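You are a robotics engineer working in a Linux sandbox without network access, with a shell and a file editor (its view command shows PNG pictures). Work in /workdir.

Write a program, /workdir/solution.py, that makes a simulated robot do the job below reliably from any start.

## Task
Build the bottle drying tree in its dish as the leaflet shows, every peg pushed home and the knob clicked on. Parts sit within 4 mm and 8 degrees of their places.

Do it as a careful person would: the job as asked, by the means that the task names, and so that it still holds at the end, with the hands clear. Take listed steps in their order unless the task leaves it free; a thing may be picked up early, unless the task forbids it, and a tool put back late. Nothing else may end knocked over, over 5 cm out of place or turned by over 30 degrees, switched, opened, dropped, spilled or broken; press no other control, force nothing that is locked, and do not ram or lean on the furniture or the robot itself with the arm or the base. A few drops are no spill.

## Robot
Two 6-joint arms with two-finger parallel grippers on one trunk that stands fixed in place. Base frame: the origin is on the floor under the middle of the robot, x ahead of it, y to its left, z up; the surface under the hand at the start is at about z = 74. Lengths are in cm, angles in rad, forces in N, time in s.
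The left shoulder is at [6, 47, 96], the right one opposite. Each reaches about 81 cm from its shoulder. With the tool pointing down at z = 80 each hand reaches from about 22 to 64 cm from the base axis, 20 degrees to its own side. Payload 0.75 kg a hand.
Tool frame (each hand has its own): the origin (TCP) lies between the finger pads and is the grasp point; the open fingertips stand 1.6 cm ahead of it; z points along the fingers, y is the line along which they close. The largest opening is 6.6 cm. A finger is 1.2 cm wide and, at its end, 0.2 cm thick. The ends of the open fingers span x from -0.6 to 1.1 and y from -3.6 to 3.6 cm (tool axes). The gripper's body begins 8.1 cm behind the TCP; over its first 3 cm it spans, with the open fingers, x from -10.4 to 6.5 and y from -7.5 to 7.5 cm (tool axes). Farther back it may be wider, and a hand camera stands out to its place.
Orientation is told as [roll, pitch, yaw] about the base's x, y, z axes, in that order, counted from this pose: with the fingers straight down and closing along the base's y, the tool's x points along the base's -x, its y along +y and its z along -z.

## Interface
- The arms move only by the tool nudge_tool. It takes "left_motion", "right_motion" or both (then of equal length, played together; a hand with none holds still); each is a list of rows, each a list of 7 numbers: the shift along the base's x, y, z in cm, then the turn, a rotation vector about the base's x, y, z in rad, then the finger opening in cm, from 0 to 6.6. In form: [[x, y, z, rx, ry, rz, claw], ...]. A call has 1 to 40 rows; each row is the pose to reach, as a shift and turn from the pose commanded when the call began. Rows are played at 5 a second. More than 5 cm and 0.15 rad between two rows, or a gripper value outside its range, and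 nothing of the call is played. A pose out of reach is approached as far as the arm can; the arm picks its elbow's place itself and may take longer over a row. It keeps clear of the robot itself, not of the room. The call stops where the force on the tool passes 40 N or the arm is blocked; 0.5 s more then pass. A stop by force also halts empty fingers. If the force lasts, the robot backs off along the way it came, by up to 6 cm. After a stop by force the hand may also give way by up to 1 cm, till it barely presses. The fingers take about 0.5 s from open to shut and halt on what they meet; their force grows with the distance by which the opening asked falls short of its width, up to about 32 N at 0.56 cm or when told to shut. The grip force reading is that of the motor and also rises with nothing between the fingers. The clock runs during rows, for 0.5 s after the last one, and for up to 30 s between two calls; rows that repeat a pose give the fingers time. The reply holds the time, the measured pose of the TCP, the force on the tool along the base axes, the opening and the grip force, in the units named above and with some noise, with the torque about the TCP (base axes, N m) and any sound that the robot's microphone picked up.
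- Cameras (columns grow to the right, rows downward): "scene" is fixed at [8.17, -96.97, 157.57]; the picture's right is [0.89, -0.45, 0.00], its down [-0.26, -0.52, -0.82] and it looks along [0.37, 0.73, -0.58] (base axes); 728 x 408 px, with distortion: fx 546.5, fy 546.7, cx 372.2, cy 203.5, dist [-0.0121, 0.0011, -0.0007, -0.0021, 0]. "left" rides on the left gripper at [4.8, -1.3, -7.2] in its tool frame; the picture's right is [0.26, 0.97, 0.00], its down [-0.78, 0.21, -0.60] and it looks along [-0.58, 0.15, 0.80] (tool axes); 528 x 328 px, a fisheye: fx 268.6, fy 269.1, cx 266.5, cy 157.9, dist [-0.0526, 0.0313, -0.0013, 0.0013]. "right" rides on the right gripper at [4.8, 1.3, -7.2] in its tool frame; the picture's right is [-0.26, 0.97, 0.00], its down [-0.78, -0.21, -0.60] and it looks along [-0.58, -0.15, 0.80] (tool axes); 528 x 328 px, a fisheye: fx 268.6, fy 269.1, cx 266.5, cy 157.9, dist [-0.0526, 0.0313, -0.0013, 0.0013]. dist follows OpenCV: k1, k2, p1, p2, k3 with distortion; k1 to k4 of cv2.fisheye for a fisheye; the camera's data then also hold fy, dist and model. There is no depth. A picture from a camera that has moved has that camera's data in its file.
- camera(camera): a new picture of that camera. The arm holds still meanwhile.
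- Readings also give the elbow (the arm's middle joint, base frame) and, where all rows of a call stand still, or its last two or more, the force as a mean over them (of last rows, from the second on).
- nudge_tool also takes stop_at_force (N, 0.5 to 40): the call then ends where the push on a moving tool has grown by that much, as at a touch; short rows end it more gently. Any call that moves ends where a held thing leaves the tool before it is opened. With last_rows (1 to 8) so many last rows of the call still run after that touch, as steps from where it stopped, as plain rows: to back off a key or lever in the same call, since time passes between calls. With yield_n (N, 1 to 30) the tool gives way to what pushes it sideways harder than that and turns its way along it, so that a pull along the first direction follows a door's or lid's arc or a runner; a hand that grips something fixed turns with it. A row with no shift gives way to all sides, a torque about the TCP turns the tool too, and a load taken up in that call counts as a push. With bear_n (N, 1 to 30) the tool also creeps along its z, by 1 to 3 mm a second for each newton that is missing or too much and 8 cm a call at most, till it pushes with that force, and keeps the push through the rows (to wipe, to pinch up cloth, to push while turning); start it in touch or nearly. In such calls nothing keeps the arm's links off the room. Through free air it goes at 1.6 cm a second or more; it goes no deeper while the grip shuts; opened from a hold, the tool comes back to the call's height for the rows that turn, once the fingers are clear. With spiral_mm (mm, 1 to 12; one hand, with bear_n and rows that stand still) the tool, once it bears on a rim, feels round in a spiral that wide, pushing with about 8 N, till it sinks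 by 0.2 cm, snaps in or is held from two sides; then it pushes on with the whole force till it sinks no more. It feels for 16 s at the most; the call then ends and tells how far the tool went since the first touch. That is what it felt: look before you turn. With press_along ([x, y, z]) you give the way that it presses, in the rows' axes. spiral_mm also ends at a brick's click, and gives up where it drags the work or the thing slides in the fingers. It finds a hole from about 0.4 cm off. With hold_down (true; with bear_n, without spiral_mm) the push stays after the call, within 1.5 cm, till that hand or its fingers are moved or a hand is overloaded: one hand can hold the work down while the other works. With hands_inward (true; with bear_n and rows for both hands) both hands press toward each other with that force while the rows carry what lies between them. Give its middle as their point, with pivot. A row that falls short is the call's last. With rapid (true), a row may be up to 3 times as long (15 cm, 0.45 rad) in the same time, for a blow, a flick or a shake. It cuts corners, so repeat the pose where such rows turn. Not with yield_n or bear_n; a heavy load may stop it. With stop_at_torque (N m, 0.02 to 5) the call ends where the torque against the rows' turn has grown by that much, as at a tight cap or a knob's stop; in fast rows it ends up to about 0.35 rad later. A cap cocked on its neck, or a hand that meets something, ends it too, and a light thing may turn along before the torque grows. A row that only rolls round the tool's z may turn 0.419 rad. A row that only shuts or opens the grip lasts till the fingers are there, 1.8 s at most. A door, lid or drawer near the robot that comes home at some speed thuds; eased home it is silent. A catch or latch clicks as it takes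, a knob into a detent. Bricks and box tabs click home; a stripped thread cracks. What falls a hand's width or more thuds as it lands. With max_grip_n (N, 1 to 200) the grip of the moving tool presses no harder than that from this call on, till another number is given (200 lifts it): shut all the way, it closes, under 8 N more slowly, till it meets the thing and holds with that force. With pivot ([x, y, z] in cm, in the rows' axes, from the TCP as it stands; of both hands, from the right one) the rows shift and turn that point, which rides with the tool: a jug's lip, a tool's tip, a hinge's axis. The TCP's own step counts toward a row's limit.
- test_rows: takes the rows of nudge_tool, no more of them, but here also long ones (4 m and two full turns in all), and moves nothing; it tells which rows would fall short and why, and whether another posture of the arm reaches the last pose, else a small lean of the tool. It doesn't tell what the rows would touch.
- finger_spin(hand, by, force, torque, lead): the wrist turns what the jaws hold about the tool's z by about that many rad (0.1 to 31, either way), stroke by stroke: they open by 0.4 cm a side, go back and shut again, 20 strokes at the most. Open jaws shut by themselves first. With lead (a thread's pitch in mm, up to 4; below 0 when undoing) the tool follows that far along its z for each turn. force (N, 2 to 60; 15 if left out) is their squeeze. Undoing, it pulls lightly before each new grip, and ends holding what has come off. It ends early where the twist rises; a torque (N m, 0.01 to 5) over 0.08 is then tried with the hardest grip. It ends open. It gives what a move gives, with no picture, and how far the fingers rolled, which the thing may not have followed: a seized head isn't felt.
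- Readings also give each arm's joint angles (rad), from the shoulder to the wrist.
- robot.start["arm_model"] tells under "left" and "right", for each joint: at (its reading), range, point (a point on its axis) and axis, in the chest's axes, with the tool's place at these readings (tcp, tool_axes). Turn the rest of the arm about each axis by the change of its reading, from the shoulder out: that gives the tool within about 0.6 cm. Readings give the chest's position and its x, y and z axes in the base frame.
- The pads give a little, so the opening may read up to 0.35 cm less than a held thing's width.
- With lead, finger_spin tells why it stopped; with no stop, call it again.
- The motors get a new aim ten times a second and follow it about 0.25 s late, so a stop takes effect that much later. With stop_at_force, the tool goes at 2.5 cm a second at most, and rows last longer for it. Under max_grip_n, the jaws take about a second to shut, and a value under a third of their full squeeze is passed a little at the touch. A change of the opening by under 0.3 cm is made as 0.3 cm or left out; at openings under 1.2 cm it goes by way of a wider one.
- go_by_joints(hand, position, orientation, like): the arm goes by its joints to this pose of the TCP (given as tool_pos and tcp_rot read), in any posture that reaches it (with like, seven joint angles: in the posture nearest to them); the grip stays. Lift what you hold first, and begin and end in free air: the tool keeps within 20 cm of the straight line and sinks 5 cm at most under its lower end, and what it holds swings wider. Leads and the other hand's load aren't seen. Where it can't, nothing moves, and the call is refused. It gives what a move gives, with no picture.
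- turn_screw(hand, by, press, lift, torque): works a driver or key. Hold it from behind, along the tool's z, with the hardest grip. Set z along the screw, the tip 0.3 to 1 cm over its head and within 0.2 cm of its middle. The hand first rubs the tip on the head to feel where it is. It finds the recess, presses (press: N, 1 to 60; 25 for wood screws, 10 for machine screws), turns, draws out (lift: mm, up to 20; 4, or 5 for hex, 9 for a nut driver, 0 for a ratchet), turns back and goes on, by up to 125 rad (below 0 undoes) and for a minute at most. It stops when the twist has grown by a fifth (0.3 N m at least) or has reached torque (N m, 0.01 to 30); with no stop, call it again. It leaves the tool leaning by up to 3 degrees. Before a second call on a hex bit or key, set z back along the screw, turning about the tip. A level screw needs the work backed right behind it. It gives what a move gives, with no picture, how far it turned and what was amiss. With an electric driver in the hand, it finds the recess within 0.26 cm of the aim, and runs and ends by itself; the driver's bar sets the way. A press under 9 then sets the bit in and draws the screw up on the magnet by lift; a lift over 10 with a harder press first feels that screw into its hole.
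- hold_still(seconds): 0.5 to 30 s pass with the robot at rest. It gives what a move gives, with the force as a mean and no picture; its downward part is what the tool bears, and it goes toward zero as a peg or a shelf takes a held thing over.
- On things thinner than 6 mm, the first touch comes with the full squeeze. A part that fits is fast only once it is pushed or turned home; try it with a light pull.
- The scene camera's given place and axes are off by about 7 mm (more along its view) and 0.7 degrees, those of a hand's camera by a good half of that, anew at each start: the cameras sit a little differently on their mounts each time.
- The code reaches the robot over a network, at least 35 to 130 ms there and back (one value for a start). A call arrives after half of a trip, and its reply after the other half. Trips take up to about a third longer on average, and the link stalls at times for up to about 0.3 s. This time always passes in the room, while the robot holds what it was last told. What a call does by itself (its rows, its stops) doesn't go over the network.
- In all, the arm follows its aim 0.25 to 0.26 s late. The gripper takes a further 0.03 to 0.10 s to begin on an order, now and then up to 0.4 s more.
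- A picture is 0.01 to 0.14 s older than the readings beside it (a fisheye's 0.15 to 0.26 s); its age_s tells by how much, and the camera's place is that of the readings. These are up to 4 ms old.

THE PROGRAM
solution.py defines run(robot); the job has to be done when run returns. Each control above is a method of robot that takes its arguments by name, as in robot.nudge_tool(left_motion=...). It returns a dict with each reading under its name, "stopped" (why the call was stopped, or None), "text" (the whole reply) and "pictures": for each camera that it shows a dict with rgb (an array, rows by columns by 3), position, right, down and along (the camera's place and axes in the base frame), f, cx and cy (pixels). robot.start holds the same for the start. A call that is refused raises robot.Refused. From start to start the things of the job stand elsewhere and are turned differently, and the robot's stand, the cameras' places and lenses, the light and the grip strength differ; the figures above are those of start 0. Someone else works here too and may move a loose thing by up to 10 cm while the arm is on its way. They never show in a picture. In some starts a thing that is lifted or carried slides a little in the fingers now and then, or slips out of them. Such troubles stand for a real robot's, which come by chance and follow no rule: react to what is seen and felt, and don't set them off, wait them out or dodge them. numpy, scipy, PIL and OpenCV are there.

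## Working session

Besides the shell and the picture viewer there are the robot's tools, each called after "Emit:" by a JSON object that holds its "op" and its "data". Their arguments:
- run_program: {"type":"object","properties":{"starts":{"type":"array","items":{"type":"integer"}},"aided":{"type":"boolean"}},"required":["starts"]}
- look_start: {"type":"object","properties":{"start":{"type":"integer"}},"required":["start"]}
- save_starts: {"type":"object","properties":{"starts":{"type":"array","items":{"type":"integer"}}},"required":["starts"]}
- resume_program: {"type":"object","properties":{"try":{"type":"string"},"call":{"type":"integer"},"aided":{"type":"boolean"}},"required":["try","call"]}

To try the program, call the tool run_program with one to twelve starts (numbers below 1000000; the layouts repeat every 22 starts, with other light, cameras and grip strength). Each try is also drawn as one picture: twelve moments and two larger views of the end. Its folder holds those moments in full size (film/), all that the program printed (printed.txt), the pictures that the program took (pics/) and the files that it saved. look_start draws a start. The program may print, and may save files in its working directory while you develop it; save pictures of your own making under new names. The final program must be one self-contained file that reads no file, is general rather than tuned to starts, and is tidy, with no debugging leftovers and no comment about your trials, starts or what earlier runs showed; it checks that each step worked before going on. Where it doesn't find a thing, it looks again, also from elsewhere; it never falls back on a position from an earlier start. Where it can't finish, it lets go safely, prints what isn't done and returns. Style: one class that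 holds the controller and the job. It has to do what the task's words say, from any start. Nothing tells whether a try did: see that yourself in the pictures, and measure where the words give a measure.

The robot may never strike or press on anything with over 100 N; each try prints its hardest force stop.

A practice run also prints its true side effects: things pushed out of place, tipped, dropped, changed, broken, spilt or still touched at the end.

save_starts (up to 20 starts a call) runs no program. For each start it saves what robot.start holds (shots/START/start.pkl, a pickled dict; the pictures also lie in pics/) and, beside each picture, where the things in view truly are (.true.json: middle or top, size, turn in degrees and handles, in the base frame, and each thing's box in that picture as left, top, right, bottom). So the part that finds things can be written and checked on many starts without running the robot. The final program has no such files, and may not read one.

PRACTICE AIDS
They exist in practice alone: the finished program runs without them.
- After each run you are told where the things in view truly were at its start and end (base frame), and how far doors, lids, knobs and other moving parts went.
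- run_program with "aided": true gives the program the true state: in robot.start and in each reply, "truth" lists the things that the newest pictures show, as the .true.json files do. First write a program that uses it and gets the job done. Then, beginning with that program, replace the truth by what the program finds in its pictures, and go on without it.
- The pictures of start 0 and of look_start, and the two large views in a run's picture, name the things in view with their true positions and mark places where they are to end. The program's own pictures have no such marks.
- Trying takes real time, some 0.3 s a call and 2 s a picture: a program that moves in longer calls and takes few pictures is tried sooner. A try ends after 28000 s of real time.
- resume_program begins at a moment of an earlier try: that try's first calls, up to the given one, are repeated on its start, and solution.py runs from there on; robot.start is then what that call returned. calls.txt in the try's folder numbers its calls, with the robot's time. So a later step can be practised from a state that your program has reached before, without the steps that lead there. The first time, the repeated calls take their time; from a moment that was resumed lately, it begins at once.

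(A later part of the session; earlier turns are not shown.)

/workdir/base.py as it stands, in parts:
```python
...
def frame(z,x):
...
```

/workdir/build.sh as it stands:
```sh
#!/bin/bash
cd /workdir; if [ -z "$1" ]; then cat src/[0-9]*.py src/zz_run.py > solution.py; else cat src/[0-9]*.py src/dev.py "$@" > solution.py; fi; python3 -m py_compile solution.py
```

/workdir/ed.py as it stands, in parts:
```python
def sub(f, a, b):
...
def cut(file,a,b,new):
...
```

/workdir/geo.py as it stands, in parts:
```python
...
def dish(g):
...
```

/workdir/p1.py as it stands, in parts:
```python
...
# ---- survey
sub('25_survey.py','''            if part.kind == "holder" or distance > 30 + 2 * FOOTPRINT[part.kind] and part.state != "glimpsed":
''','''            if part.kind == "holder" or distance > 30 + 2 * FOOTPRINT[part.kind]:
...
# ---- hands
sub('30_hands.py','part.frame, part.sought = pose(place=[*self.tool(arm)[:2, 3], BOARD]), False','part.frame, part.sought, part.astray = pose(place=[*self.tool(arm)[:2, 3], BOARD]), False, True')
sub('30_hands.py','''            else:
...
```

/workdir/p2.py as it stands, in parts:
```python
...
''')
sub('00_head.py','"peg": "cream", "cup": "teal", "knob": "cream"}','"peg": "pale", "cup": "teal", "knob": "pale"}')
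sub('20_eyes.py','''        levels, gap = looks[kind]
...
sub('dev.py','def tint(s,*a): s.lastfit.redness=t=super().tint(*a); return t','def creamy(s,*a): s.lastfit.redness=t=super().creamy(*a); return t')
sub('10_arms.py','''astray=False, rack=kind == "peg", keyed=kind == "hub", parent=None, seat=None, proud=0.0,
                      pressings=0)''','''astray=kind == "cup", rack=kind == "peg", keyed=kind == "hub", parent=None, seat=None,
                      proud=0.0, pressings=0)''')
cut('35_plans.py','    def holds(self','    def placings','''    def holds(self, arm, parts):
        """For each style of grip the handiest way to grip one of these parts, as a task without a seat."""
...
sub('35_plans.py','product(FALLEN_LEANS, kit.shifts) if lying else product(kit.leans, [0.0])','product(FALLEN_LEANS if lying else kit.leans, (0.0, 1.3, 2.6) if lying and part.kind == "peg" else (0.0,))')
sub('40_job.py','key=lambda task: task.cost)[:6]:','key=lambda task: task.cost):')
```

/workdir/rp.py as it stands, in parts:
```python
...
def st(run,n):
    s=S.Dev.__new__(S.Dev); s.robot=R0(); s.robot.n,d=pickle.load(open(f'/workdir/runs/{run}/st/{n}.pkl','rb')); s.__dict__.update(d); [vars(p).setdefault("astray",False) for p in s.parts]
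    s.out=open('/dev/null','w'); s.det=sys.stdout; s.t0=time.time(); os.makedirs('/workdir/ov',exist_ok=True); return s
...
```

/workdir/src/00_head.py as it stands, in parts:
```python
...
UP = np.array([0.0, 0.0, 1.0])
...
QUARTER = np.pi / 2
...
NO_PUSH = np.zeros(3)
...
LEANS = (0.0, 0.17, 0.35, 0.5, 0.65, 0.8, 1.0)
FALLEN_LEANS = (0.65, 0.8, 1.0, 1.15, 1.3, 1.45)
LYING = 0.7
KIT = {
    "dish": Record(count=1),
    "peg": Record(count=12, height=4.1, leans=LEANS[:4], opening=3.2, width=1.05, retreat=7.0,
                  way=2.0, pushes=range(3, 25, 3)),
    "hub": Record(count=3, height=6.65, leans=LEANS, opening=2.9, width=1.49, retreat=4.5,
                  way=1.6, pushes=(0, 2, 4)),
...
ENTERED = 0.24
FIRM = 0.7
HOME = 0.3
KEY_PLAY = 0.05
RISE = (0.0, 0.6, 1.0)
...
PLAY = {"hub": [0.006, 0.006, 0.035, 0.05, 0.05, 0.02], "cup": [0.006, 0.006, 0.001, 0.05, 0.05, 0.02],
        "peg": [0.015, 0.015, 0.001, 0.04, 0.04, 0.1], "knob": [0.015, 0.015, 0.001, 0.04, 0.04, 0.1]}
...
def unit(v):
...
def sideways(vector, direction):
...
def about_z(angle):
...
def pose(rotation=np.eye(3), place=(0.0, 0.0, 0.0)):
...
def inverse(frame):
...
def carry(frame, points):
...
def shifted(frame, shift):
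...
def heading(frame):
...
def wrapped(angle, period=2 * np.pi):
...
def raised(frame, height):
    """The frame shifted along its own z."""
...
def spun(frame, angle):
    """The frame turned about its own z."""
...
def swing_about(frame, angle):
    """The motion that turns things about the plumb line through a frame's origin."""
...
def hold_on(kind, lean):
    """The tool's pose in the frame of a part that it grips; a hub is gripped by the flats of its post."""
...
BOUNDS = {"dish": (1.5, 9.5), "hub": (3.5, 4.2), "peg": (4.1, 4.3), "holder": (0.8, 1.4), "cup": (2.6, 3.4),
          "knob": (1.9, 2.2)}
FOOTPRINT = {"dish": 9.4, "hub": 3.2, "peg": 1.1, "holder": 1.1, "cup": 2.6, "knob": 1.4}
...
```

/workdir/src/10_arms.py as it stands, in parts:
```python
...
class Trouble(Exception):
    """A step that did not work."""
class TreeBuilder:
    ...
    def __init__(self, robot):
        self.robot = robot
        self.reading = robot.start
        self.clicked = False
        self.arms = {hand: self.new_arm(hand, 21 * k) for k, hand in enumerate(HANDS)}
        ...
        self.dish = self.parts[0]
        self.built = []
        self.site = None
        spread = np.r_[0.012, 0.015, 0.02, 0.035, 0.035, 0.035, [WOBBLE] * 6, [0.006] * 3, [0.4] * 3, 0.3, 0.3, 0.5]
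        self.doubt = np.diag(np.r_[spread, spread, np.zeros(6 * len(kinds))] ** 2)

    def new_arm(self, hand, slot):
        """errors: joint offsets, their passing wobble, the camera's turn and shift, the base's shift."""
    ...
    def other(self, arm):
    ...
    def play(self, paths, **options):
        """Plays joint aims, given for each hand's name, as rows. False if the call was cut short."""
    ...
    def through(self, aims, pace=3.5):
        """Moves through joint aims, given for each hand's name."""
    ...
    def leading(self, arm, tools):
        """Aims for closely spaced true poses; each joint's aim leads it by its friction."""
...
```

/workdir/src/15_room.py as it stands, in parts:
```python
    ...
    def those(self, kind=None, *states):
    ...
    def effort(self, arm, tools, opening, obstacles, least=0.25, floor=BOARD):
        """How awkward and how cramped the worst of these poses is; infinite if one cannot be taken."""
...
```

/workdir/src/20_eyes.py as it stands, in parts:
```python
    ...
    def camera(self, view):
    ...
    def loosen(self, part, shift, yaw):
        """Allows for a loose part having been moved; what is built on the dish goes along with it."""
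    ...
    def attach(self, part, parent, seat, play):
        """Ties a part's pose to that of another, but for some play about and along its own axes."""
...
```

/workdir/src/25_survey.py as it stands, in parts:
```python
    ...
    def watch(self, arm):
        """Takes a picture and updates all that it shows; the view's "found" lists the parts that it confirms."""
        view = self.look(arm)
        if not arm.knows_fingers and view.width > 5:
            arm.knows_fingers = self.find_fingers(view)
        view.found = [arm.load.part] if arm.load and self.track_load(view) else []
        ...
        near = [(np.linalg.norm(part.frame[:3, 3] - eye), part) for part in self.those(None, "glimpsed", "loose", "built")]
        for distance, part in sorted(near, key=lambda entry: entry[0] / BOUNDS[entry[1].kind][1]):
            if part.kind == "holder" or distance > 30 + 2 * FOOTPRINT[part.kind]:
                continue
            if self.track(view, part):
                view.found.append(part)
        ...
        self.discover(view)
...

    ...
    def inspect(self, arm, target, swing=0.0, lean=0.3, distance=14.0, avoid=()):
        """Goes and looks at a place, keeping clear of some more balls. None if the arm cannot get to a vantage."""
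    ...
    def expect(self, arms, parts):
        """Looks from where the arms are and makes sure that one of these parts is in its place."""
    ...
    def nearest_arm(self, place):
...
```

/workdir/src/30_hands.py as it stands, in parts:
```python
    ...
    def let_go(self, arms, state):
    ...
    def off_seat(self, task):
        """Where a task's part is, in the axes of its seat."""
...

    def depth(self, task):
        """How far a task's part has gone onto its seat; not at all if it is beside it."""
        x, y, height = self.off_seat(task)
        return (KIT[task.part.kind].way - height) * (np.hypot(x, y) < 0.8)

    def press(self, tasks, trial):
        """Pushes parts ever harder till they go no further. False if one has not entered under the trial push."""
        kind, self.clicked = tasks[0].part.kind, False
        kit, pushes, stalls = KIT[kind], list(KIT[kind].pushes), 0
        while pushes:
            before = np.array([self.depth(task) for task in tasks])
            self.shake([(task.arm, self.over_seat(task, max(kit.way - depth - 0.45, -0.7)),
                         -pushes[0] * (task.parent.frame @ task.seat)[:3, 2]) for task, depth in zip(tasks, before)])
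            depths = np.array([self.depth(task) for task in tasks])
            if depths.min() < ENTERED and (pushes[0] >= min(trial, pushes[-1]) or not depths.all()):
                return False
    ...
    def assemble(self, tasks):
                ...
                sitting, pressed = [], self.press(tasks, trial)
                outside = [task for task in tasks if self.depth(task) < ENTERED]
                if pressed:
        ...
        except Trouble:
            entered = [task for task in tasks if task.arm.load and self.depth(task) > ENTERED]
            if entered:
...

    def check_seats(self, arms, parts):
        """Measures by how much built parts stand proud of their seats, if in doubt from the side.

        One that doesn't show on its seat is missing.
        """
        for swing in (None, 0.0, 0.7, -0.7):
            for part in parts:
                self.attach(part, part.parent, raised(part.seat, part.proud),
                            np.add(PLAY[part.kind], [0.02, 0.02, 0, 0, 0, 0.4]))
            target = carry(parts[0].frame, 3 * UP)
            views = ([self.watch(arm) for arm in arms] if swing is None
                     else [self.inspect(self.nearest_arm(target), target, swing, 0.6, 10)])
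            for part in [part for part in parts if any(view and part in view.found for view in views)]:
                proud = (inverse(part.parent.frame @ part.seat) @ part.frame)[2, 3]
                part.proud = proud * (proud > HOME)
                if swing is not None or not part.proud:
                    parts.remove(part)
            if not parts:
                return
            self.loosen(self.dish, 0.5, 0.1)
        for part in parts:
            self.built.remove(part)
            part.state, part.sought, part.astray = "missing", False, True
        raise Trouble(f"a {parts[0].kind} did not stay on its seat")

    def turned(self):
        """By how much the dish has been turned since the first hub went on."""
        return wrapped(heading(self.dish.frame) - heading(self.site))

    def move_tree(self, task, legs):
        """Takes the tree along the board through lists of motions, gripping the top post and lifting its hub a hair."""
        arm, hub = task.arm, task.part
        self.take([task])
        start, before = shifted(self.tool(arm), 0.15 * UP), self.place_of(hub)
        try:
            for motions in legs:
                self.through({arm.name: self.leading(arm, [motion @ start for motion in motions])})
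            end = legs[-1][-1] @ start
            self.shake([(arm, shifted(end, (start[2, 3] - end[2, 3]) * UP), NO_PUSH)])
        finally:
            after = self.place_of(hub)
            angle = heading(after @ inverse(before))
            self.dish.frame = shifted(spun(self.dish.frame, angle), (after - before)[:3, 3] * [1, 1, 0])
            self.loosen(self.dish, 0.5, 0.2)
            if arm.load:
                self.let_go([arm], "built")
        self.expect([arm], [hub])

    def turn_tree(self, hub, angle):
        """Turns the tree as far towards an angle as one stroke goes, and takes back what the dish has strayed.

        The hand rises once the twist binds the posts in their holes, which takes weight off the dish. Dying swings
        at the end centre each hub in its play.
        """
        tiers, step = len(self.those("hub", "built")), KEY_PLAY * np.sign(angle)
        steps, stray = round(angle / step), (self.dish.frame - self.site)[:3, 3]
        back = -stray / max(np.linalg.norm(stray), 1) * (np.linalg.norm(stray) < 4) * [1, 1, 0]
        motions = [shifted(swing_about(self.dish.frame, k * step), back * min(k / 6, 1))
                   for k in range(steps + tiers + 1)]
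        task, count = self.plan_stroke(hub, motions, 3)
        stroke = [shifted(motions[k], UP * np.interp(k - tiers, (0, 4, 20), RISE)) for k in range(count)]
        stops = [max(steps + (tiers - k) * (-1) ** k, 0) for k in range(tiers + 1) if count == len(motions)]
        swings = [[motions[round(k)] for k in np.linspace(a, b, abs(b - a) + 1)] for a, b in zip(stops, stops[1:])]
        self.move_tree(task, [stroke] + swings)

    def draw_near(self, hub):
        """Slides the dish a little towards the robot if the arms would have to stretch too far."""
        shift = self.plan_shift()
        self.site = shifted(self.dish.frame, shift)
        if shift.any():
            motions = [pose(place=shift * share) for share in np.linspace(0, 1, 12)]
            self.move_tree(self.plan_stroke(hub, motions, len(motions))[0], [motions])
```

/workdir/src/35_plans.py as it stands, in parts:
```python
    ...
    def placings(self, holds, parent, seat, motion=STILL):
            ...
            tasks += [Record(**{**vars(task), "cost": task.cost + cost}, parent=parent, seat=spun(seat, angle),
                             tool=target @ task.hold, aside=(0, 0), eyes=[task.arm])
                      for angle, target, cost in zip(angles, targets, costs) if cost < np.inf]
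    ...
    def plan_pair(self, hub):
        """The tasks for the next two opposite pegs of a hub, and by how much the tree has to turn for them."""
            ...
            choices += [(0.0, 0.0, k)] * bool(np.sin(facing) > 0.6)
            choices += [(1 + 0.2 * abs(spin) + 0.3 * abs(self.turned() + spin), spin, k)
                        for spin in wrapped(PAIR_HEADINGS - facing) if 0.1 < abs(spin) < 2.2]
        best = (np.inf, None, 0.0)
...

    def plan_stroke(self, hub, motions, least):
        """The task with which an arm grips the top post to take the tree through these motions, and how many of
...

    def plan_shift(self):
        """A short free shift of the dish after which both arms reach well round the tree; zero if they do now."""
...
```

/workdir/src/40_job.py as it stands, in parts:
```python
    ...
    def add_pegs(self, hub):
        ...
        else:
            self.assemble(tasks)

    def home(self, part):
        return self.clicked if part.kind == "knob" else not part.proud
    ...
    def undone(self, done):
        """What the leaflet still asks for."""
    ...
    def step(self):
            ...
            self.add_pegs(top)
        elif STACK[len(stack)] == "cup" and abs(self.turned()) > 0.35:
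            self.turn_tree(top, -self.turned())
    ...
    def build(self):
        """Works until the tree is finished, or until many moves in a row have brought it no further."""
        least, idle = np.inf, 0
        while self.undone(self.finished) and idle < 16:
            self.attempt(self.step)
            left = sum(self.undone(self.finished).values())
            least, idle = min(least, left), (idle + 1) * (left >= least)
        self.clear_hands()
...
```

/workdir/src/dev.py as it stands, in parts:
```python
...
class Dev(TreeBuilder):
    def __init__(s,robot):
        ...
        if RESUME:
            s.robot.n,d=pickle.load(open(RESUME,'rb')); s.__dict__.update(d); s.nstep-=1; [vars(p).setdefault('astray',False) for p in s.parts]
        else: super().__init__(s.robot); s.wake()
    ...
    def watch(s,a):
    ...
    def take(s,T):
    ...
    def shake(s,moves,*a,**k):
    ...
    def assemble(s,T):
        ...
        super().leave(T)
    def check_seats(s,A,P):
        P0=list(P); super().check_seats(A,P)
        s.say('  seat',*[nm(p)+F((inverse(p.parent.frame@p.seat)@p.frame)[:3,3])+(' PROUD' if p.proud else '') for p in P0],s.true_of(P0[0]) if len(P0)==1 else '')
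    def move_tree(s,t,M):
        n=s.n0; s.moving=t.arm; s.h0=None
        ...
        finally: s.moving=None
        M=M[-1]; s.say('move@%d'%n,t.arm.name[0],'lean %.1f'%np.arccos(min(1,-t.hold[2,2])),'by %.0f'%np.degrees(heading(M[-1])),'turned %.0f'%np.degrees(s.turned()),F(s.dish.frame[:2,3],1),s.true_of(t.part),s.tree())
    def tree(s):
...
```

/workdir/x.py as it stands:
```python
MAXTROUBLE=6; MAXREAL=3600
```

```bash
cd /workdir && cat ed.py && cp -r src old/src_032 && cat > e4.py <<'E'
from ed import sub,cut
sub('30_hands.py','''    def depth(self, task):
        """How far a task's part has gone onto its seat; not at all if it is beside it."""
        x, y, height = self.off_seat(task)
        return (KIT[task.part.kind].way - height) * (np.hypot(x, y) < 0.8)
''','''    def depth(self, task):
        """How far a task's part has gone onto its seat; not at all if it is beside it.

        A part that has once been well in is caught: if it seems to be aside later, the tree has given way.
        """
        x, y, height = self.off_seat(task)
        depth, aside = KIT[task.part.kind].way - height, np.hypot(x, y)
        task.caught |= depth > 1.2 and aside < 0.4
        return depth * (task.caught or aside < 0.8)

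    def entered(self, task):
        return self.depth(task) > np.clip(np.hypot(*self.off_seat(task)[:2]), ENTERED, FIRM)
''')
sub('30_hands.py','''            if depths.min() < ENTERED and (pushes[0] >= min(trial, pushes[-1]) or not depths.all()):''',
'''            if not all(map(self.entered, tasks)) and (pushes[0] >= min(trial, pushes[-1]) or not depths.all()):''')
sub('30_hands.py','''                outside = [task for task in tasks if self.depth(task) < ENTERED]''','''                outside = [task for task in tasks if not self.entered(task)]''')
sub('30_hands.py','''if task.arm.load and self.depth(task) > ENTERED]''','''if task.arm.load and self.entered(task)]''')
sub('35_plans.py','aside=(0, 0), eyes=[task.arm])','aside=(0, 0), caught=False, eyes=[task.arm])')
T=open('src/30_hands.py').read()
a=T.index('    def check_seats'); b=T.index('    def turned')
T=T[:a]+'''    def check_seats(self, arms, parts):
        """Measures by how much built parts stand proud of their seats; only a view from the side shows that one does.

        One that doesn't show on its seat is missing.
        """
        target, doubtful, unseen = carry(parts[0].frame, 3 * UP), list(parts), list(parts)
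        nearest = self.nearest_arm(target)
        for swing, arm in [(0.0, None), *product((0.0, 0.7, -0.7), (nearest, self.other(nearest)))]:
            for part in doubtful:
                self.attach(part, part.parent, raised(part.seat, part.proud),
                            np.add(PLAY[part.kind], [0.02, 0.02, 0, 0, 0, 0.4]))
            views = [self.inspect(arm, target, swing, 0.6, 10)] if arm else [self.watch(arm) for arm in arms]
            for view, part in product(filter(None, views), list(doubtful)):
                if part in view.found and part in doubtful:
                    proud = (inverse(part.parent.frame @ part.seat) @ part.frame)[2, 3]
                    sight = unit(carry(part.frame, 3 * UP) - self.camera(view)[:3, 3])
                    part.proud, unseen = proud * (proud > HOME), [other for other in unseen if other is not part]
                    if not part.proud or arm and sideways(sight, part.frame[:3, 2]) > 0.7:
                        doubtful.remove(part)
            if not doubtful:
                return
            self.loosen(self.dish, 0.5, 0.1)
        for part in unseen:
            self.built.remove(part)
            part.state, part.sought, part.astray = "missing", False, True
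        if unseen:
            raise Trouble(f"a {unseen[0].kind} did not stay on its seat")

'''+T[b:]
a=T.index('    def turn_tree'); b=T.index('    def draw_near')
T=T[:a]+'''    def turn_tree(self, hub, angle):
        """Turns the tree as far towards an angle as one stroke goes, and takes back what the dish has strayed.

        The hand rises once the twist binds the posts in their holes, which takes weight off the dish. Dying swings
        at the end centre each hub in its play. The lag is by how many steps the tree tends to fall short.
        """
        tiers, step, before = len(self.those("hub", "built")), KEY_PLAY * np.sign(angle), self.turned()
        stray = (self.dish.frame - self.site)[:3, 3]
        back = -stray / max(np.linalg.norm(stray), 1) * (np.linalg.norm(stray) < 4) * [1, 1, 0]
        motions = [shifted(swing_about(self.dish.frame, k * step), back * min(k / 6, 1))
                   for k in range(round(angle / step + self.lag) + tiers + 1)]
        task, count = self.plan_stroke(hub, motions, tiers + 1)
        if task is None:
            self.barred = np.sign(angle)
            raise Trouble("the tree cannot be turned that way")
        steps = count - 1 - tiers
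        stroke = [shifted(motions[k], UP * np.interp(k - tiers, (0, 4, 20), RISE)) for k in range(count)]
        stops = [max(steps + (tiers - k) * (-1) ** k, 0) for k in range(tiers + 1)]
        swings = [[motions[round(k)] for k in np.linspace(a, b, abs(b - a) + 1)] for a, b in zip(stops, stops[1:])]
        self.move_tree(task, [stroke] + swings)
        self.lag = np.clip((self.lag + steps - wrapped(self.turned() - before) / step) / 2, 0, 4)

'''+T[b:]
open('src/30_hands.py','w').write(T)
sub('30_hands.py','''        if shift.any():
            motions = [pose(place=shift * share) for share in np.linspace(0, 1, 12)]
            self.move_tree(self.plan_stroke(hub, motions, len(motions))[0], [motions])''','''        motions = [pose(place=shift * share) for share in np.linspace(0, 1, 12)]
        task = self.plan_stroke(hub, motions, len(motions))[0] if shift.any() else None
        if task:
            self.move_tree(task, [motions])''')
T=open('src/35_plans.py').read()
a=T.index('    def plan_stroke'); b=T.index('    def plan_shift')
T=T[:a]+'''    def plan_stroke(self, hub, motions, play):
        """The task with which an arm grips the top post to take the tree through these motions, or None, and how
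        many of them it manages. A stroke that falls short has to outlast the play, and had best end where
        another one can begin."""
        kit, options, best = KIT["hub"], [], (np.inf, None, 0)
        obstacles = [self.obstacles([hub], motion) for motion in motions]
        for arm, lean, k in product(self.arms.values(), STROKE_LEANS, range(4)):
            hold = pose(about_z(k * QUARTER), 0.1 * UP) @ hold_on("hub", lean)
            tools = [motion @ hub.frame @ hold for motion in motions]
            options += [] if arm.load else [(Record(arm=arm, part=hub, hold=hold), [
                lean + self.effort(arm, [tool, raised(tool, -kit.retreat)], kit.opening, balls)
                for tool, balls in zip(tools, obstacles)])]
        for count in [*range(play + 3, len(motions)), len(motions)]:
            onward = min([6] + [max(efforts[max(count - 1 - play, 0):count + 3]) for _, efforts in options])
            rest = (count < len(motions)) * (1.5 + onward + 0.15 * (len(motions) - count))
            for task, efforts in options:
                if max(efforts[:count]) + rest < best[0]:
                    best = (max(efforts[:count]) + rest, task, count)
        return best[1:]

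'''+T[b:]
open('src/35_plans.py','w').write(T)
sub('35_plans.py','if 0.1 < abs(spin) < 2.2]','if 0.1 < abs(spin) < 2.2]')
sub('35_plans.py','''[(1 + 0.2 * abs(spin) + 0.3 * abs(self.turned() + spin), spin, k)''','''[(1 + 0.2 * abs(spin) + 0.3 * abs(self.turned() + spin) + 9 * (spin * self.barred > 0), spin, k)''')
sub('00_head.py','FALLEN_LEANS = ','STROKE_LEANS = LEANS + (0.73, 0.87)\nFALLEN_LEANS = ')
sub('10_arms.py','''        self.site = None
''','''        self.site = None
        self.lag = 0.0
        self.barred = 0
        self.idle = 0
''')
sub('40_job.py','''abs(self.turned()) > 0.35:''','''abs(self.turned()) > 0.35 and self.idle < 7:''')
sub('40_job.py','''        else:
            self.assemble(tasks)
''','''        else:
            self.barred = 0
            self.assemble(tasks)
''')
sub('40_job.py','''        least, idle = np.inf, 0
        while self.undone(self.finished) and idle < 16:''','''        least = np.inf
        while self.undone(self.finished) and self.idle < 16:''')
sub('40_job.py','least, idle = min(least, left), (idle + 1) * (left >= least)','least, self.idle = min(least, left), (self.idle + 1) * (left >= least)')
sub('dev.py',"[vars(p).setdefault('astray',False) for p in s.parts]","[vars(s).setdefault(k,0) for k in('lag','barred','idle')]")
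E
python3 e4.py && sed -i 's/\[vars(p).setdefault("astray",False) for p in s.parts\]/[vars(s).setdefault(k,0) for k in("lag","barred","idle")]/' rp.py && ./build.sh x.py && cat > a1.py <<'E'
from rp import *
for dx in (0,0.5,1.0,1.5):
    s=st('032_start11',569); s.det=open('/dev/null','w')
    s.dish.frame=shifted(s.dish.frame,[dx,0,0]); s.site=shifted(s.site,[dx,0,0]); s.loosen(s.dish,0,0)
    hub=[p for p in s.built if p.kind=='hub'][-1]
    def mv(task,legs):
        a=heading(legs[-1][-1]); print('  ',task.arm.name,'lean %.2f'%np.arccos(-task.hold[2,2]),'by %.0f'%np.degrees(a),end=';')
        s.dish.frame=spun(s.dish.frame,a-np.sign(a)*0.05); s.loosen(s.dish,0,0)
    s.move_tree=mv
    for i in range(8):
        t=time.time(); T,spin=s.plan_pair(hub)
        if T is None: print('no pair'); break
        print('spin %.0f'%np.degrees(spin),end='')
        if not spin: break
        try: s.turn_tree(hub,spin)
        except Trouble as e: print(e,end=';')
    print(' dx',dx,'%.1fs'%(time.time()-t))
E
python3 a1.py
```

```text
def sub(f, a, b):
    s=open('/workdir/src/'+f).read()
    assert s.count(a) == 1, (f, s.count(a), a)
    open('/workdir/src/'+f,'w').write(s.replace(a, b))
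def cut(file,a,b,new):
    s=open('/workdir/src/'+file).read(); i=s.index(a); j=s.index(b,i) if b else len(s); open('/workdir/src/'+file,'w').write(s[:i]+new+s[j:])
spin 73   right lean 0.65 by 9;spin 67   right lean 0.73 by 9;spin 61   right lean 0.80 by 11;spin 53   right lean 0.80 by 54;spin 0 dx 0 0.1s
spin 73   right lean 0.73 by 9;spin 67   right lean 0.73 by 9;spin 61   right lean 0.80 by 11;spin 53   right lean 0.80 by 54;spin 0 dx 0.5 0.1s
spin 73   right lean 0.73 by 9;spin 67   right lean 0.73 by 9;spin 61   right lean 0.80 by 11;spin 53   right lean 0.80 by 54;spin 0 dx 1.0 0.1s
spin 73   right lean 0.73 by 9;spin 67   right lean 0.80 by 9;spin 61   right lean 0.80 by 9;spin 56the tree cannot be turned that way;spin -114   right lean 0.73 by -46;spin -71   right lean 0.65 by -9;spin -66   right lean 0.65 by -9;spin -60   right lean 0.73 by -9; dx 1.5 0.4s
```

```bash
cd /workdir && python3 - <<'E'
from ed import sub
sub('35_plans.py','(1.5 + onward + 0.15 * (len(motions) - count))','(1.5 + onward / 2 + 0.4 * (len(motions) - count))')
sub('35_plans.py','onward = min([6] +','onward = min([8] +')
E
./build.sh x.py && python3 a1.py; cat dry.py | head -40 | cut -c1-200
```

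```text
spin 73   right lean 0.65 by 9;spin 67   right lean 0.73 by 9;spin 61   right lean 0.80 by 11;spin 53   right lean 0.80 by 54;spin 0 dx 0 0.1s
spin 73   right lean 0.73 by 9;spin 67   right lean 0.73 by 9;spin 61   right lean 0.80 by 11;spin 53   right lean 0.80 by 54;spin 0 dx 0.5 0.1s
spin 73   right lean 0.73 by 9;spin 67   right lean 0.73 by 9;spin 61   right lean 0.80 by 11;spin 53   right lean 0.80 by 54;spin 0 dx 1.0 0.1s
spin 73   right lean 0.73 by 9;spin 67   right lean 0.80 by 9;spin 61   right lean 0.80 by 9;spin 56the tree cannot be turned that way;spin -114   right lean 0.73 by -63;spin -54   right lean 0.73 by -9;spin -48   right lean 0.80 by -9;spin -43the tree cannot be turned that way; dx 1.5 0.4s
import pickle,sys,time,glob,traceback
exec(''.join(open(f).read() for f in sorted(glob.glob('/workdir/src/[0-9]*.py'))))
from layouts import layout
np.set_printoptions(precision=1,suppress=True,linewidth=170)
class Ref(Exception): pass
class Dry(TreeBuilder):
    def __init__(s,n,seed,verbose):
        super().__init__(Record(start=pickle.load(open(f'/workdir/shots/{n}/start.pkl','rb')),Refused=Ref))
        s.q={h:s.solve(a,s.read_pose(h)) for h,a in s.arms.items()}; s.log=[]; s.v=verbose; s.rows=0; s.pics=0; s.mingap=9
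        rng=np.random.default_rng(seed); L=layout(n); P=np.array([l[1:3] for l in L if l[0]=='peg']); c=(P.min(0)+P.max(0))/2+[2.5,0]
        L=[l for l in L if l[0] in('dish','hub')]+[('peg',c[0]+dx,c[1]+dy,0) for dx in(-11,-2.5,6) for dy in(-34.5,-28.5,28.5,34.5)]
        def put(k,x,y,yaw):
            p=s.those(k,'missing')[0]; p.frame=pose(about_z(np.radians(yaw)),[x,y,75]); p.keyed=k in("hub","dish"); p.state="loose"
        for l in L: put(*l)
        for k in('cup','knob'):
            while 1:
                x,y=max(c[0]+rng.uniform(-17,-10),20.4),c[1]+rng.uniform(-23,23)
                if s.vacant(k,np.array([x,y]),2.5): put(k,x,y,0); break
        if seed>=100:
            for _ in range(2):
                p=rng.choice([p for p in s.parts if p.kind in('hub','cup','knob')])
                for _ in range(50):
                    a=rng.uniform(0,6.3); t=p.frame[:3,3]+rng.uniform(5,10)*np.array([np.cos(a),np.sin(a),0])
                    if s.vacant(p.kind,t,1.5,p) and max(20.4,c[0]-19)<t[0]<c[0]+10: p.frame=pose(about_z(rng.uniform(0,6)),t); break
        for a in s.arms.values(): a.calibrated=True
    def aim_for(s,arm,q,push=None): return q
    def home(s,p): return True
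    def joints(s,a): return s.q[a.name]
    def width(s,a): return a.opening if a.opening else KIT[s.kind].width if not a.load else KIT[a.load.part.kind].width
    def play(s,paths):
        s.rows+=max(map(len,paths.values()))+3
        for h,p in paths.items(): s.q[h]=p[-1]; s.arms[h].aim=s.chain(s.arms[h],p[-1])[0]
        return True
    def watch(s,a): s.pics+=1; return Record(found=s.those(None,'loose','held','built'))
    def say(s,x): s.log.append(x); s.v and print(x)
    def d(s,t): return '%s%s/%.1f c%.1f'%(t.arm.name[0].upper(),t.part.kind[0],np.arccos(min(1,-t.hold[2,2])),getattr(t,'cost',0))
    def take(s,T):
        s.kind=T[0].part.kind
        if T[0].part.state=='loose' and s.kind!='peg' and not any('!!' in l for l in s.log[-1:]): s.say('take '+s.d(T[0]))
        super().take(T)
```

```bash
cd /workdir && cat > e4.py <<'E'
from ed import sub,cut
cut('35_plans.py','    def plan_stroke','    def plan_shift','''    def plan_stroke(self, hub, motions, least, leads=(0,)):
        """The task with which an arm grips the top post to take the tree through at least so many of these
        motions, or None. Its lead numbers the motion at which it grips, its count tells how many it manages."""
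        kit, best = KIT["hub"], (np.inf, None)
        obstacles = [self.obstacles([hub], motion) for motion in motions]
        for arm, lean, k, lead in product(self.arms.values(), STROKE_LEANS, range(4), leads):
            hold, worst = pose(about_z(k * QUARTER), 0.1 * UP) @ hold_on("hub", lean), 0.0
            for count in () if arm.load else range(lead + 1, len(motions) + 1):
                tool = motions[count - 1] @ hub.frame @ hold
                worst = max(worst, self.effort(arm, [tool, raised(tool, -kit.retreat)], kit.opening, obstacles[count - 1]))
                if worst == np.inf:
                    break
                cost = worst + lean + 0.4 * lead + 1.5 * (count < len(motions)) + 0.4 * (len(motions) - count)
                if count >= min(least, len(motions)) and cost < best[0]:
                    ahead = pose(about_z(heading(motions[lead]))) @ hold
                    best = (cost, Record(arm=arm, part=hub, hold=ahead, lead=lead, count=count))
        return best[1]

''')
cut('30_hands.py','    def move_tree','    def turn_tree','''    def move_tree(self, task, legs):
        """Takes the tree along the board through lists of motions, gripping the top post and lifting its hub a hair.

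        A grip with a lead twists the hubs through their play as it closes.
        """
        arm, hub = task.arm, task.part
        self.take([task])
        start = shifted(swing_about(hub.frame, -heading(legs[0][0])) @ self.tool(arm), 0.15 * UP)
        try:
            for motions in legs:
                self.through({arm.name: self.leading(arm, [motion @ start for motion in motions])})
            end = legs[-1][-1] @ start
            self.shake([(arm, shifted(end, (start[2, 3] - end[2, 3]) * UP), NO_PUSH)])
        finally:
            motion = self.tool(arm) @ inverse(start)
            shift = (motion @ hub.frame - hub.frame)[:3, 3] * [1, 1, 0]
            self.dish.frame = shifted(spun(self.dish.frame, heading(motion)), shift)
            self.loosen(self.dish, 0.5, 0.2)
            if arm.load:
                self.let_go([arm], "built")
        self.expect([arm], [hub])

''')
sub('30_hands.py','''        task, count = self.plan_stroke(hub, motions, tiers + 1)
''','''        task = self.plan_stroke(hub, motions, tiers + 5, (0, tiers + 1))
''')
sub('30_hands.py','steps = count - 1 - tiers','steps = task.count - 1 - tiers')
sub('30_hands.py','for k in range(count)]\n        stops','for k in range(task.lead, task.count)]\n        stops')
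sub('30_hands.py','len(motions))[0] if shift.any()','len(motions)) if shift.any()')
sub('dev.py',"'by %.0f'%np.degrees(heading(M[-1]))","'lead %d by %.0f'%(t.lead,np.degrees(heading(M[-1])))")
E
python3 e4.py && sed -i 's/np.sign(a)\*0.05/np.sign(a)*0.1/; s/.by %.0f.%np.degrees(a)/"lead %d by %.0f"%(task.lead,np.degrees(a))/' a1.py && echo "MAXTROUBLE=6; MAXREAL=3600; RESUME='/workdir/runs/032_start11/st/497.pkl'" > x2.py && ./build.sh x2.py && python3 a1.py; sed -n '/def move_tree/,/def draw_near/p' src/30_hands.py | tail -24
```

```text
spin 73   right lean 0.73 lead 0 by 17;spin 61   right lean 0.73 lead 4 by 63;spin 0 dx 0 0.1s
spin 73   right lean 0.73 lead 0 by 14;spin 64   right lean 0.80 lead 4 by 66;spin 0 dx 0.5 0.1s
spin 73   right lean 0.73 lead 0 by 14;spin 64   right lean 0.80 lead 4 by 66;spin 0 dx 1.0 0.1s
spin 73   right lean 0.73 lead 0 by 11;spin 67   right lean 0.80 lead 0 by 11;spin 61   right lean 0.80 lead 4 by 66;spin 0 dx 1.5 0.1s

    def turn_tree(self, hub, angle):
        """Turns the tree as far towards an angle as one stroke goes, and takes back what the dish has strayed.

        The hand rises once the twist binds the posts in their holes, which takes weight off the dish. Dying swings
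        at the end centre each hub in its play. The lag is by how many steps the tree tends to fall short.
        """
        tiers, step, before = len(self.those("hub", "built")), KEY_PLAY * np.sign(angle), self.turned()
        stray = (self.dish.frame - self.site)[:3, 3]
        back = -stray / max(np.linalg.norm(stray), 1) * (np.linalg.norm(stray) < 4) * [1, 1, 0]
        motions = [shifted(swing_about(self.dish.frame, k * step), back * min(k / 6, 1))
                   for k in range(round(angle / step + self.lag) + tiers + 1)]
        task = self.plan_stroke(hub, motions, tiers + 5, (0, tiers + 1))
        if task is None:
            self.barred = np.sign(angle)
            raise Trouble("the tree cannot be turned that way")
        steps = task.count - 1 - tiers
        stroke = [shifted(motions[k], UP * np.interp(k - tiers, (0, 4, 20), RISE)) for k in range(task.lead, task.count)]
        stops = [max(steps + (tiers - k) * (-1) ** k, 0) for k in range(tiers + 1)]
        swings = [[motions[round(k)] for k in np.linspace(a, b, abs(b - a) + 1)] for a, b in zip(stops, stops[1:])]
        self.move_tree(task, [stroke] + swings)
        self.lag = np.clip((self.lag + steps - wrapped(self.turned() - before) / step) / 2, 0, 4)

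    def draw_near(self, hub):
```

```bash
cd /workdir && python3 - <<'E'
from ed import sub
sub('30_hands.py','(-1) ** k, 0) for k','(-1) ** k, task.lead) for k')
E
./build.sh x2.py
```

```text
(no output)
```

Emit:
{"op": "resume_program", "data": {"try": "032_start11", "call": 497, "aided": true}}

```text
start 11: the program ran to its end; ended at 1302 s after 213 calls; force stops 0; side effects: none; picture: runs/033_start11/film.png
truly, at the start (base frame, cm): bottle tree dish middle [57.0, -1.0, 77.1], turned -90.0 degrees; bottle tree hub middle [61.3, 17.8, 78.5], turned 47.0 degrees; bottle peg middle [46.0, 27.5, 79.1], turned -90.0 degrees; bottle peg middle [54.5, 27.5, 79.1], turned -90.0 degrees; bottle peg middle [63.0, 27.5, 79.1], turned -90.0 degrees; bottle peg middle [46.0, 33.5, 79.1], turned -90.0 degrees; bottle tree hub middle [61.5, -18.5, 78.5], turned -90.0 degrees; bottle peg middle [54.5, 33.5, 79.1], turned -90.0 degrees; bottle peg middle [63.0, 33.5, 79.1], turned -90.0 degrees; bottle peg middle [46.0, -29.5, 79.1], turned -90.0 degrees; bottle peg middle [54.5, -29.5, 79.1], turned -90.0 degrees; bottle tree hub middle [49.9, 19.7, 78.5], turned 79.0 degrees; bottle peg middle [63.0, -29.5, 79.1], turned -90.0 degrees; bottle peg middle [46.0, -35.5, 79.1], turned -90.0 degrees; bottle peg middle [54.5, -35.5, 79.1], turned -90.0 degrees; bottle peg middle [63.0, -35.5, 79.1], turned -90.0 degrees
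truly, at the end (base frame, cm): bottle tree dish middle [52.6, -1.6, 77.1], turned -75.0 degrees; bottle tree hub middle [52.6, -1.6, 81.1], turned 14.0 degrees; bottle peg middle [48.1, -2.8, 82.6], turned -145.0 degrees; bottle peg middle [48.6, 0.7, 88.0], turned -80.0 degrees; bottle peg middle [57.1, -0.5, 93.4], turned 136.0 degrees; bottle peg middle [55.0, 2.3, 88.0], turned 148.0 degrees; bottle tree hub middle [52.6, -1.7, 86.5], turned -31.0 degrees; bottle peg middle [51.5, 2.9, 82.6], turned -47.0 degrees; bottle peg middle [51.4, 2.8, 93.4], turned -152.0 degrees; bottle peg middle [57.1, -0.5, 82.6], turned 120.0 degrees; bottle peg middle [50.2, -5.6, 88.0], turned 162.0 degrees; bottle tree hub middle [52.6, -1.7, 91.9], turned 15.0 degrees; bottle peg middle [48.1, -2.8, 93.4], turned -90.0 degrees; bottle peg middle [56.6, -4.1, 88.0], turned 58.0 degrees; bottle peg middle [53.8, -6.2, 82.6], turned -52.0 degrees; bottle peg middle [53.7, -6.2, 93.4], turned 0.0 degrees
The drying tree is built.
```

```bash
cd /workdir && grep -E "move@|TROUBLE|END|seat|press" runs/033_start11/dev.txt | cut -c1-170; ./build.sh x.py
```

```text
[516] TROUBLE the hub is not where it was step/add_pegs/turn_tree/move_tree/expect
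[538] TROUBLE the hub is not where it was step/add_pegs/turn_tree/move_tree/expect
[576]   press True (0.22 0.05 2.04)(0.37 0.08 2.13) -> 18N (0.12 0.10 0.04)(0.07 0.10 -0.49)
[583]   seat peg4(0.01 0.01 -0.01) peg1(-0.01 0.02 0.08) 
[602] move@583 r lean 0.7 lead 0 by -34 turned 52 (53.1 -2.0) T(0.4 -0.5 -0.1)y-4 true yaws -31 58 11 56
[620] move@602 r lean 0.7 lead 4 by -54 turned 12 (52.9 -2.0) T(0.3 -0.4 -0.1)y-1 true yaws -75 13 -34 13
[661]   press True (-0.17 -0.01 1.69) -> 4N (0.01 -0.09 0.14)
[668]   seat cup16(-0.01 0.03 0.18) 
[701]   press True (0.10 0.04 1.33) -> 21N (-0.02 -0.17 -0.10)
[708]   seat knob17(-0.01 -0.03 -0.06) 
[710] END t=1302 real 878 {} pegs 12 proud max 0.07 z(81.1 86.5 91.9) true yaws -75 14 -31 15 dish moved 0.2 8
```

```bash
cd /workdir && grep -E "^\[(50[89]|51[0-9]|53[0-9]|54[0-1])\]" runs/033_start11/det.txt | cut -c1-200; rm -f v/a.png; python3 ov.py 033_start11 f 515 537
```

```text
[508]   mv hand 39.4 z0.20 w 1.51 f (-7 -6 -5) true yaws -61 33/t1/z81.2 -7/t2/z86.6 40/t2/z92.1
[509]   mv hand 25.6 z0.03 w 1.51 f (6 3 2) true yaws -61 29/t2 -16/t2 27/t2
[510]   mv hand 34.3 z0.05 w 1.51 f (-6 -5 -1) true yaws -61 30/t2 -12/t2 35/t2
[511]   mv hand 30.8 z0.05 w 1.51 f (6 4 2) true yaws -61 30/t2/z81.2 -13/t2/z86.6 32/t2/z92.0
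[512]   mv hand 31.3 z0.06 w 1.51 f (-4 -3 -0) true yaws -61 30/t2 -13/t2 32/t2/z92.0
[513]   mv hand 31.4 z0.06 w 2.91 f (-2 -1 -1) true yaws -61 30 -13 32
[514]   mv hand 31.1 z2.87 w 2.91 f (6 5 0) true yaws -61 30 -13 32
[515]   see r Xhub15 n327 sh0.59 r0.0 su46 d0.00 
[516]   see r Xpeg5 n74 sh0.00 r0.0 su6 d0.00  | Xhub15 n329 sh0.28 r0.0 su17 d0.00 
[516] TROUBLE the hub is not where it was step/add_pegs/turn_tree/move_tree/expect
[516]   STEP t=938 real 77
[518]   see r Xpeg5 n97 sh0.00 r0.0 su11 d0.00  | hub15 n413 sh0.84 r0.0 su37 d0.85 T(0.3 -0.4 -0.0)y-1 | hub13 n219 sh0.77 r0.0 su3 d0.06 T(0.2 -0.4 -0.0)y-0 | hub14 n137 sh0.77 r0.0 su2 d0.02 T(0.2 
[530]   mv hand 54.1 z0.10 w 1.6 f (-7 -5 -4) true yaws -9 84 43/t1/z86.6 90/t1/z92.0
[531]   mv hand 40.2 z0.03 w 1.51 f (-1 -2 -0) true yaws -9 82/t1 37/t1 81/t2
[532]   mv hand 48.6 z0.04 w 1.51 f (1 1 1) true yaws -9 84/t1 42/t1 89/t2
[533]   mv hand 45.7 z0.02 w 1.51 f (5 5 1) true yaws -9 83/t1 40/t2 86/t2
[534]   mv hand 45.7 z0.03 w 1.51 f (-0 -2 -1) true yaws -9 83/t1 40/t1 86/t2
[535]   mv hand 45.7 z0.03 w 2.92 f (-0 -1 -1) true yaws -9 83 40 86
[536]   mv hand 45.7 z2.87 w 2.92 f (4 4 0) true yaws -9 83 40 86
[537]   see r Xpeg2 n83 sh0.00 r0.0 su8 d0.00  | Xhub15 n374 sh0.39 r0.0 su23 d0.00 
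[538]   see r Xpeg2 n83 sh0.00 r0.0 su1 d0.00  | Xhub15 n314 sh0.30 r0.0 su17 d0.00 
[538] TROUBLE the hub is not where it was step/add_pegs/turn_tree/move_tree/expect
[538]   STEP t=976 real 163
[540]   see r Xpeg2 n74 sh0.00 r0.0 su7 d0.00  | hub15 n338 sh0.84 r0.0 su5 d0.30 T(0.2 -0.5 -0.1)y-0 | hub13 n188 sh0.76 r0.0 su2 d0.04 T(0.2 -0.5 -0.0)y-0 | hub14 n178 sh0.69 r0.0 su0 d0.02 T(0.2 -0
```

View /workdir/v/a.png

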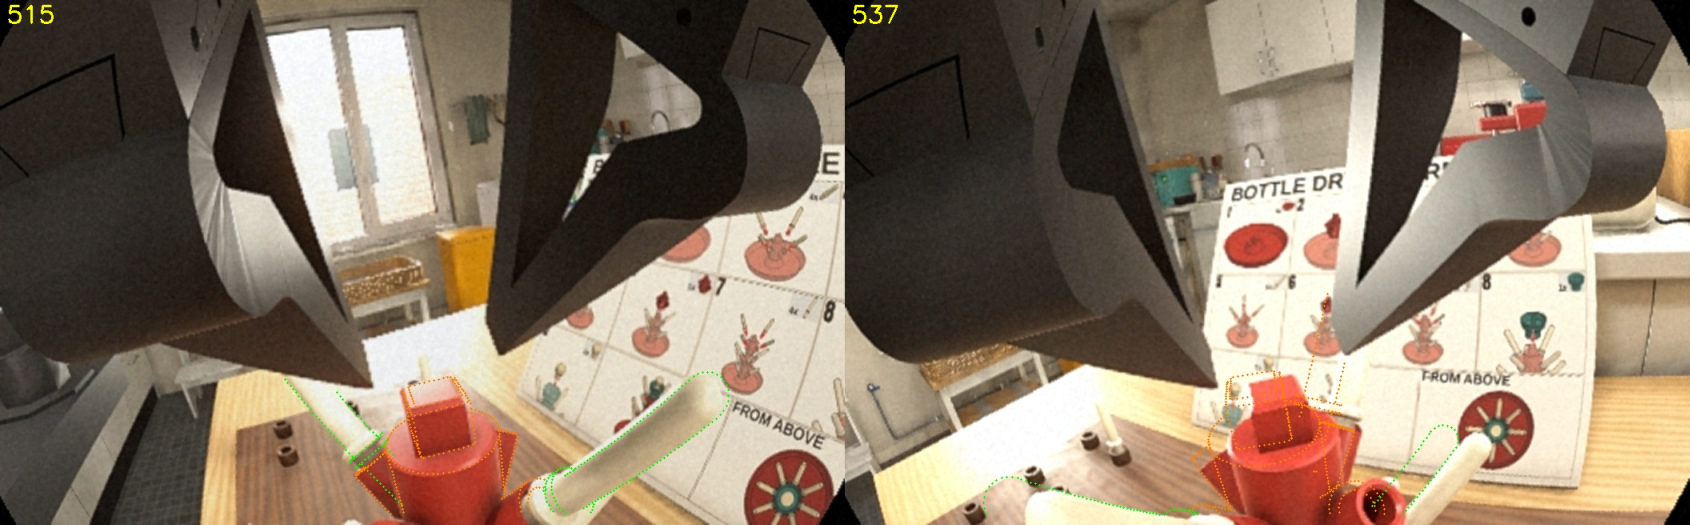

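```bash
cd /workdir && python3 - <<'E'
from ed import sub
sub('25_survey.py','''        for distance, part in sorted(near, key=lambda entry: entry[0] / BOUNDS[entry[1].kind][1]):
            if part.kind == "holder" or distance > 30 + 2 * FOOTPRINT[part.kind]:
                continue
''','''        twigs = self.those("peg", "built")
        for distance, part in sorted(near, key=lambda entry: (entry[1] in twigs, entry[0] / BOUNDS[entry[1].kind][1])):
            if part.kind == "holder" or distance > 30 + 2 * FOOTPRINT[part.kind]:
                continue
            if part in twigs and not any(found in self.built for found in view.found if found.state != "held"):
                continue
''')
sub('25_survey.py','''the view's "found" lists the parts that it confirms."""''','''the view's "found" lists the parts that it confirms.

        A peg alone says little about the tree's pose, so the tree's pegs are fitted only after one of its hubs.
        """''')
E
./build.sh x.py
```

```text
(no output)
```

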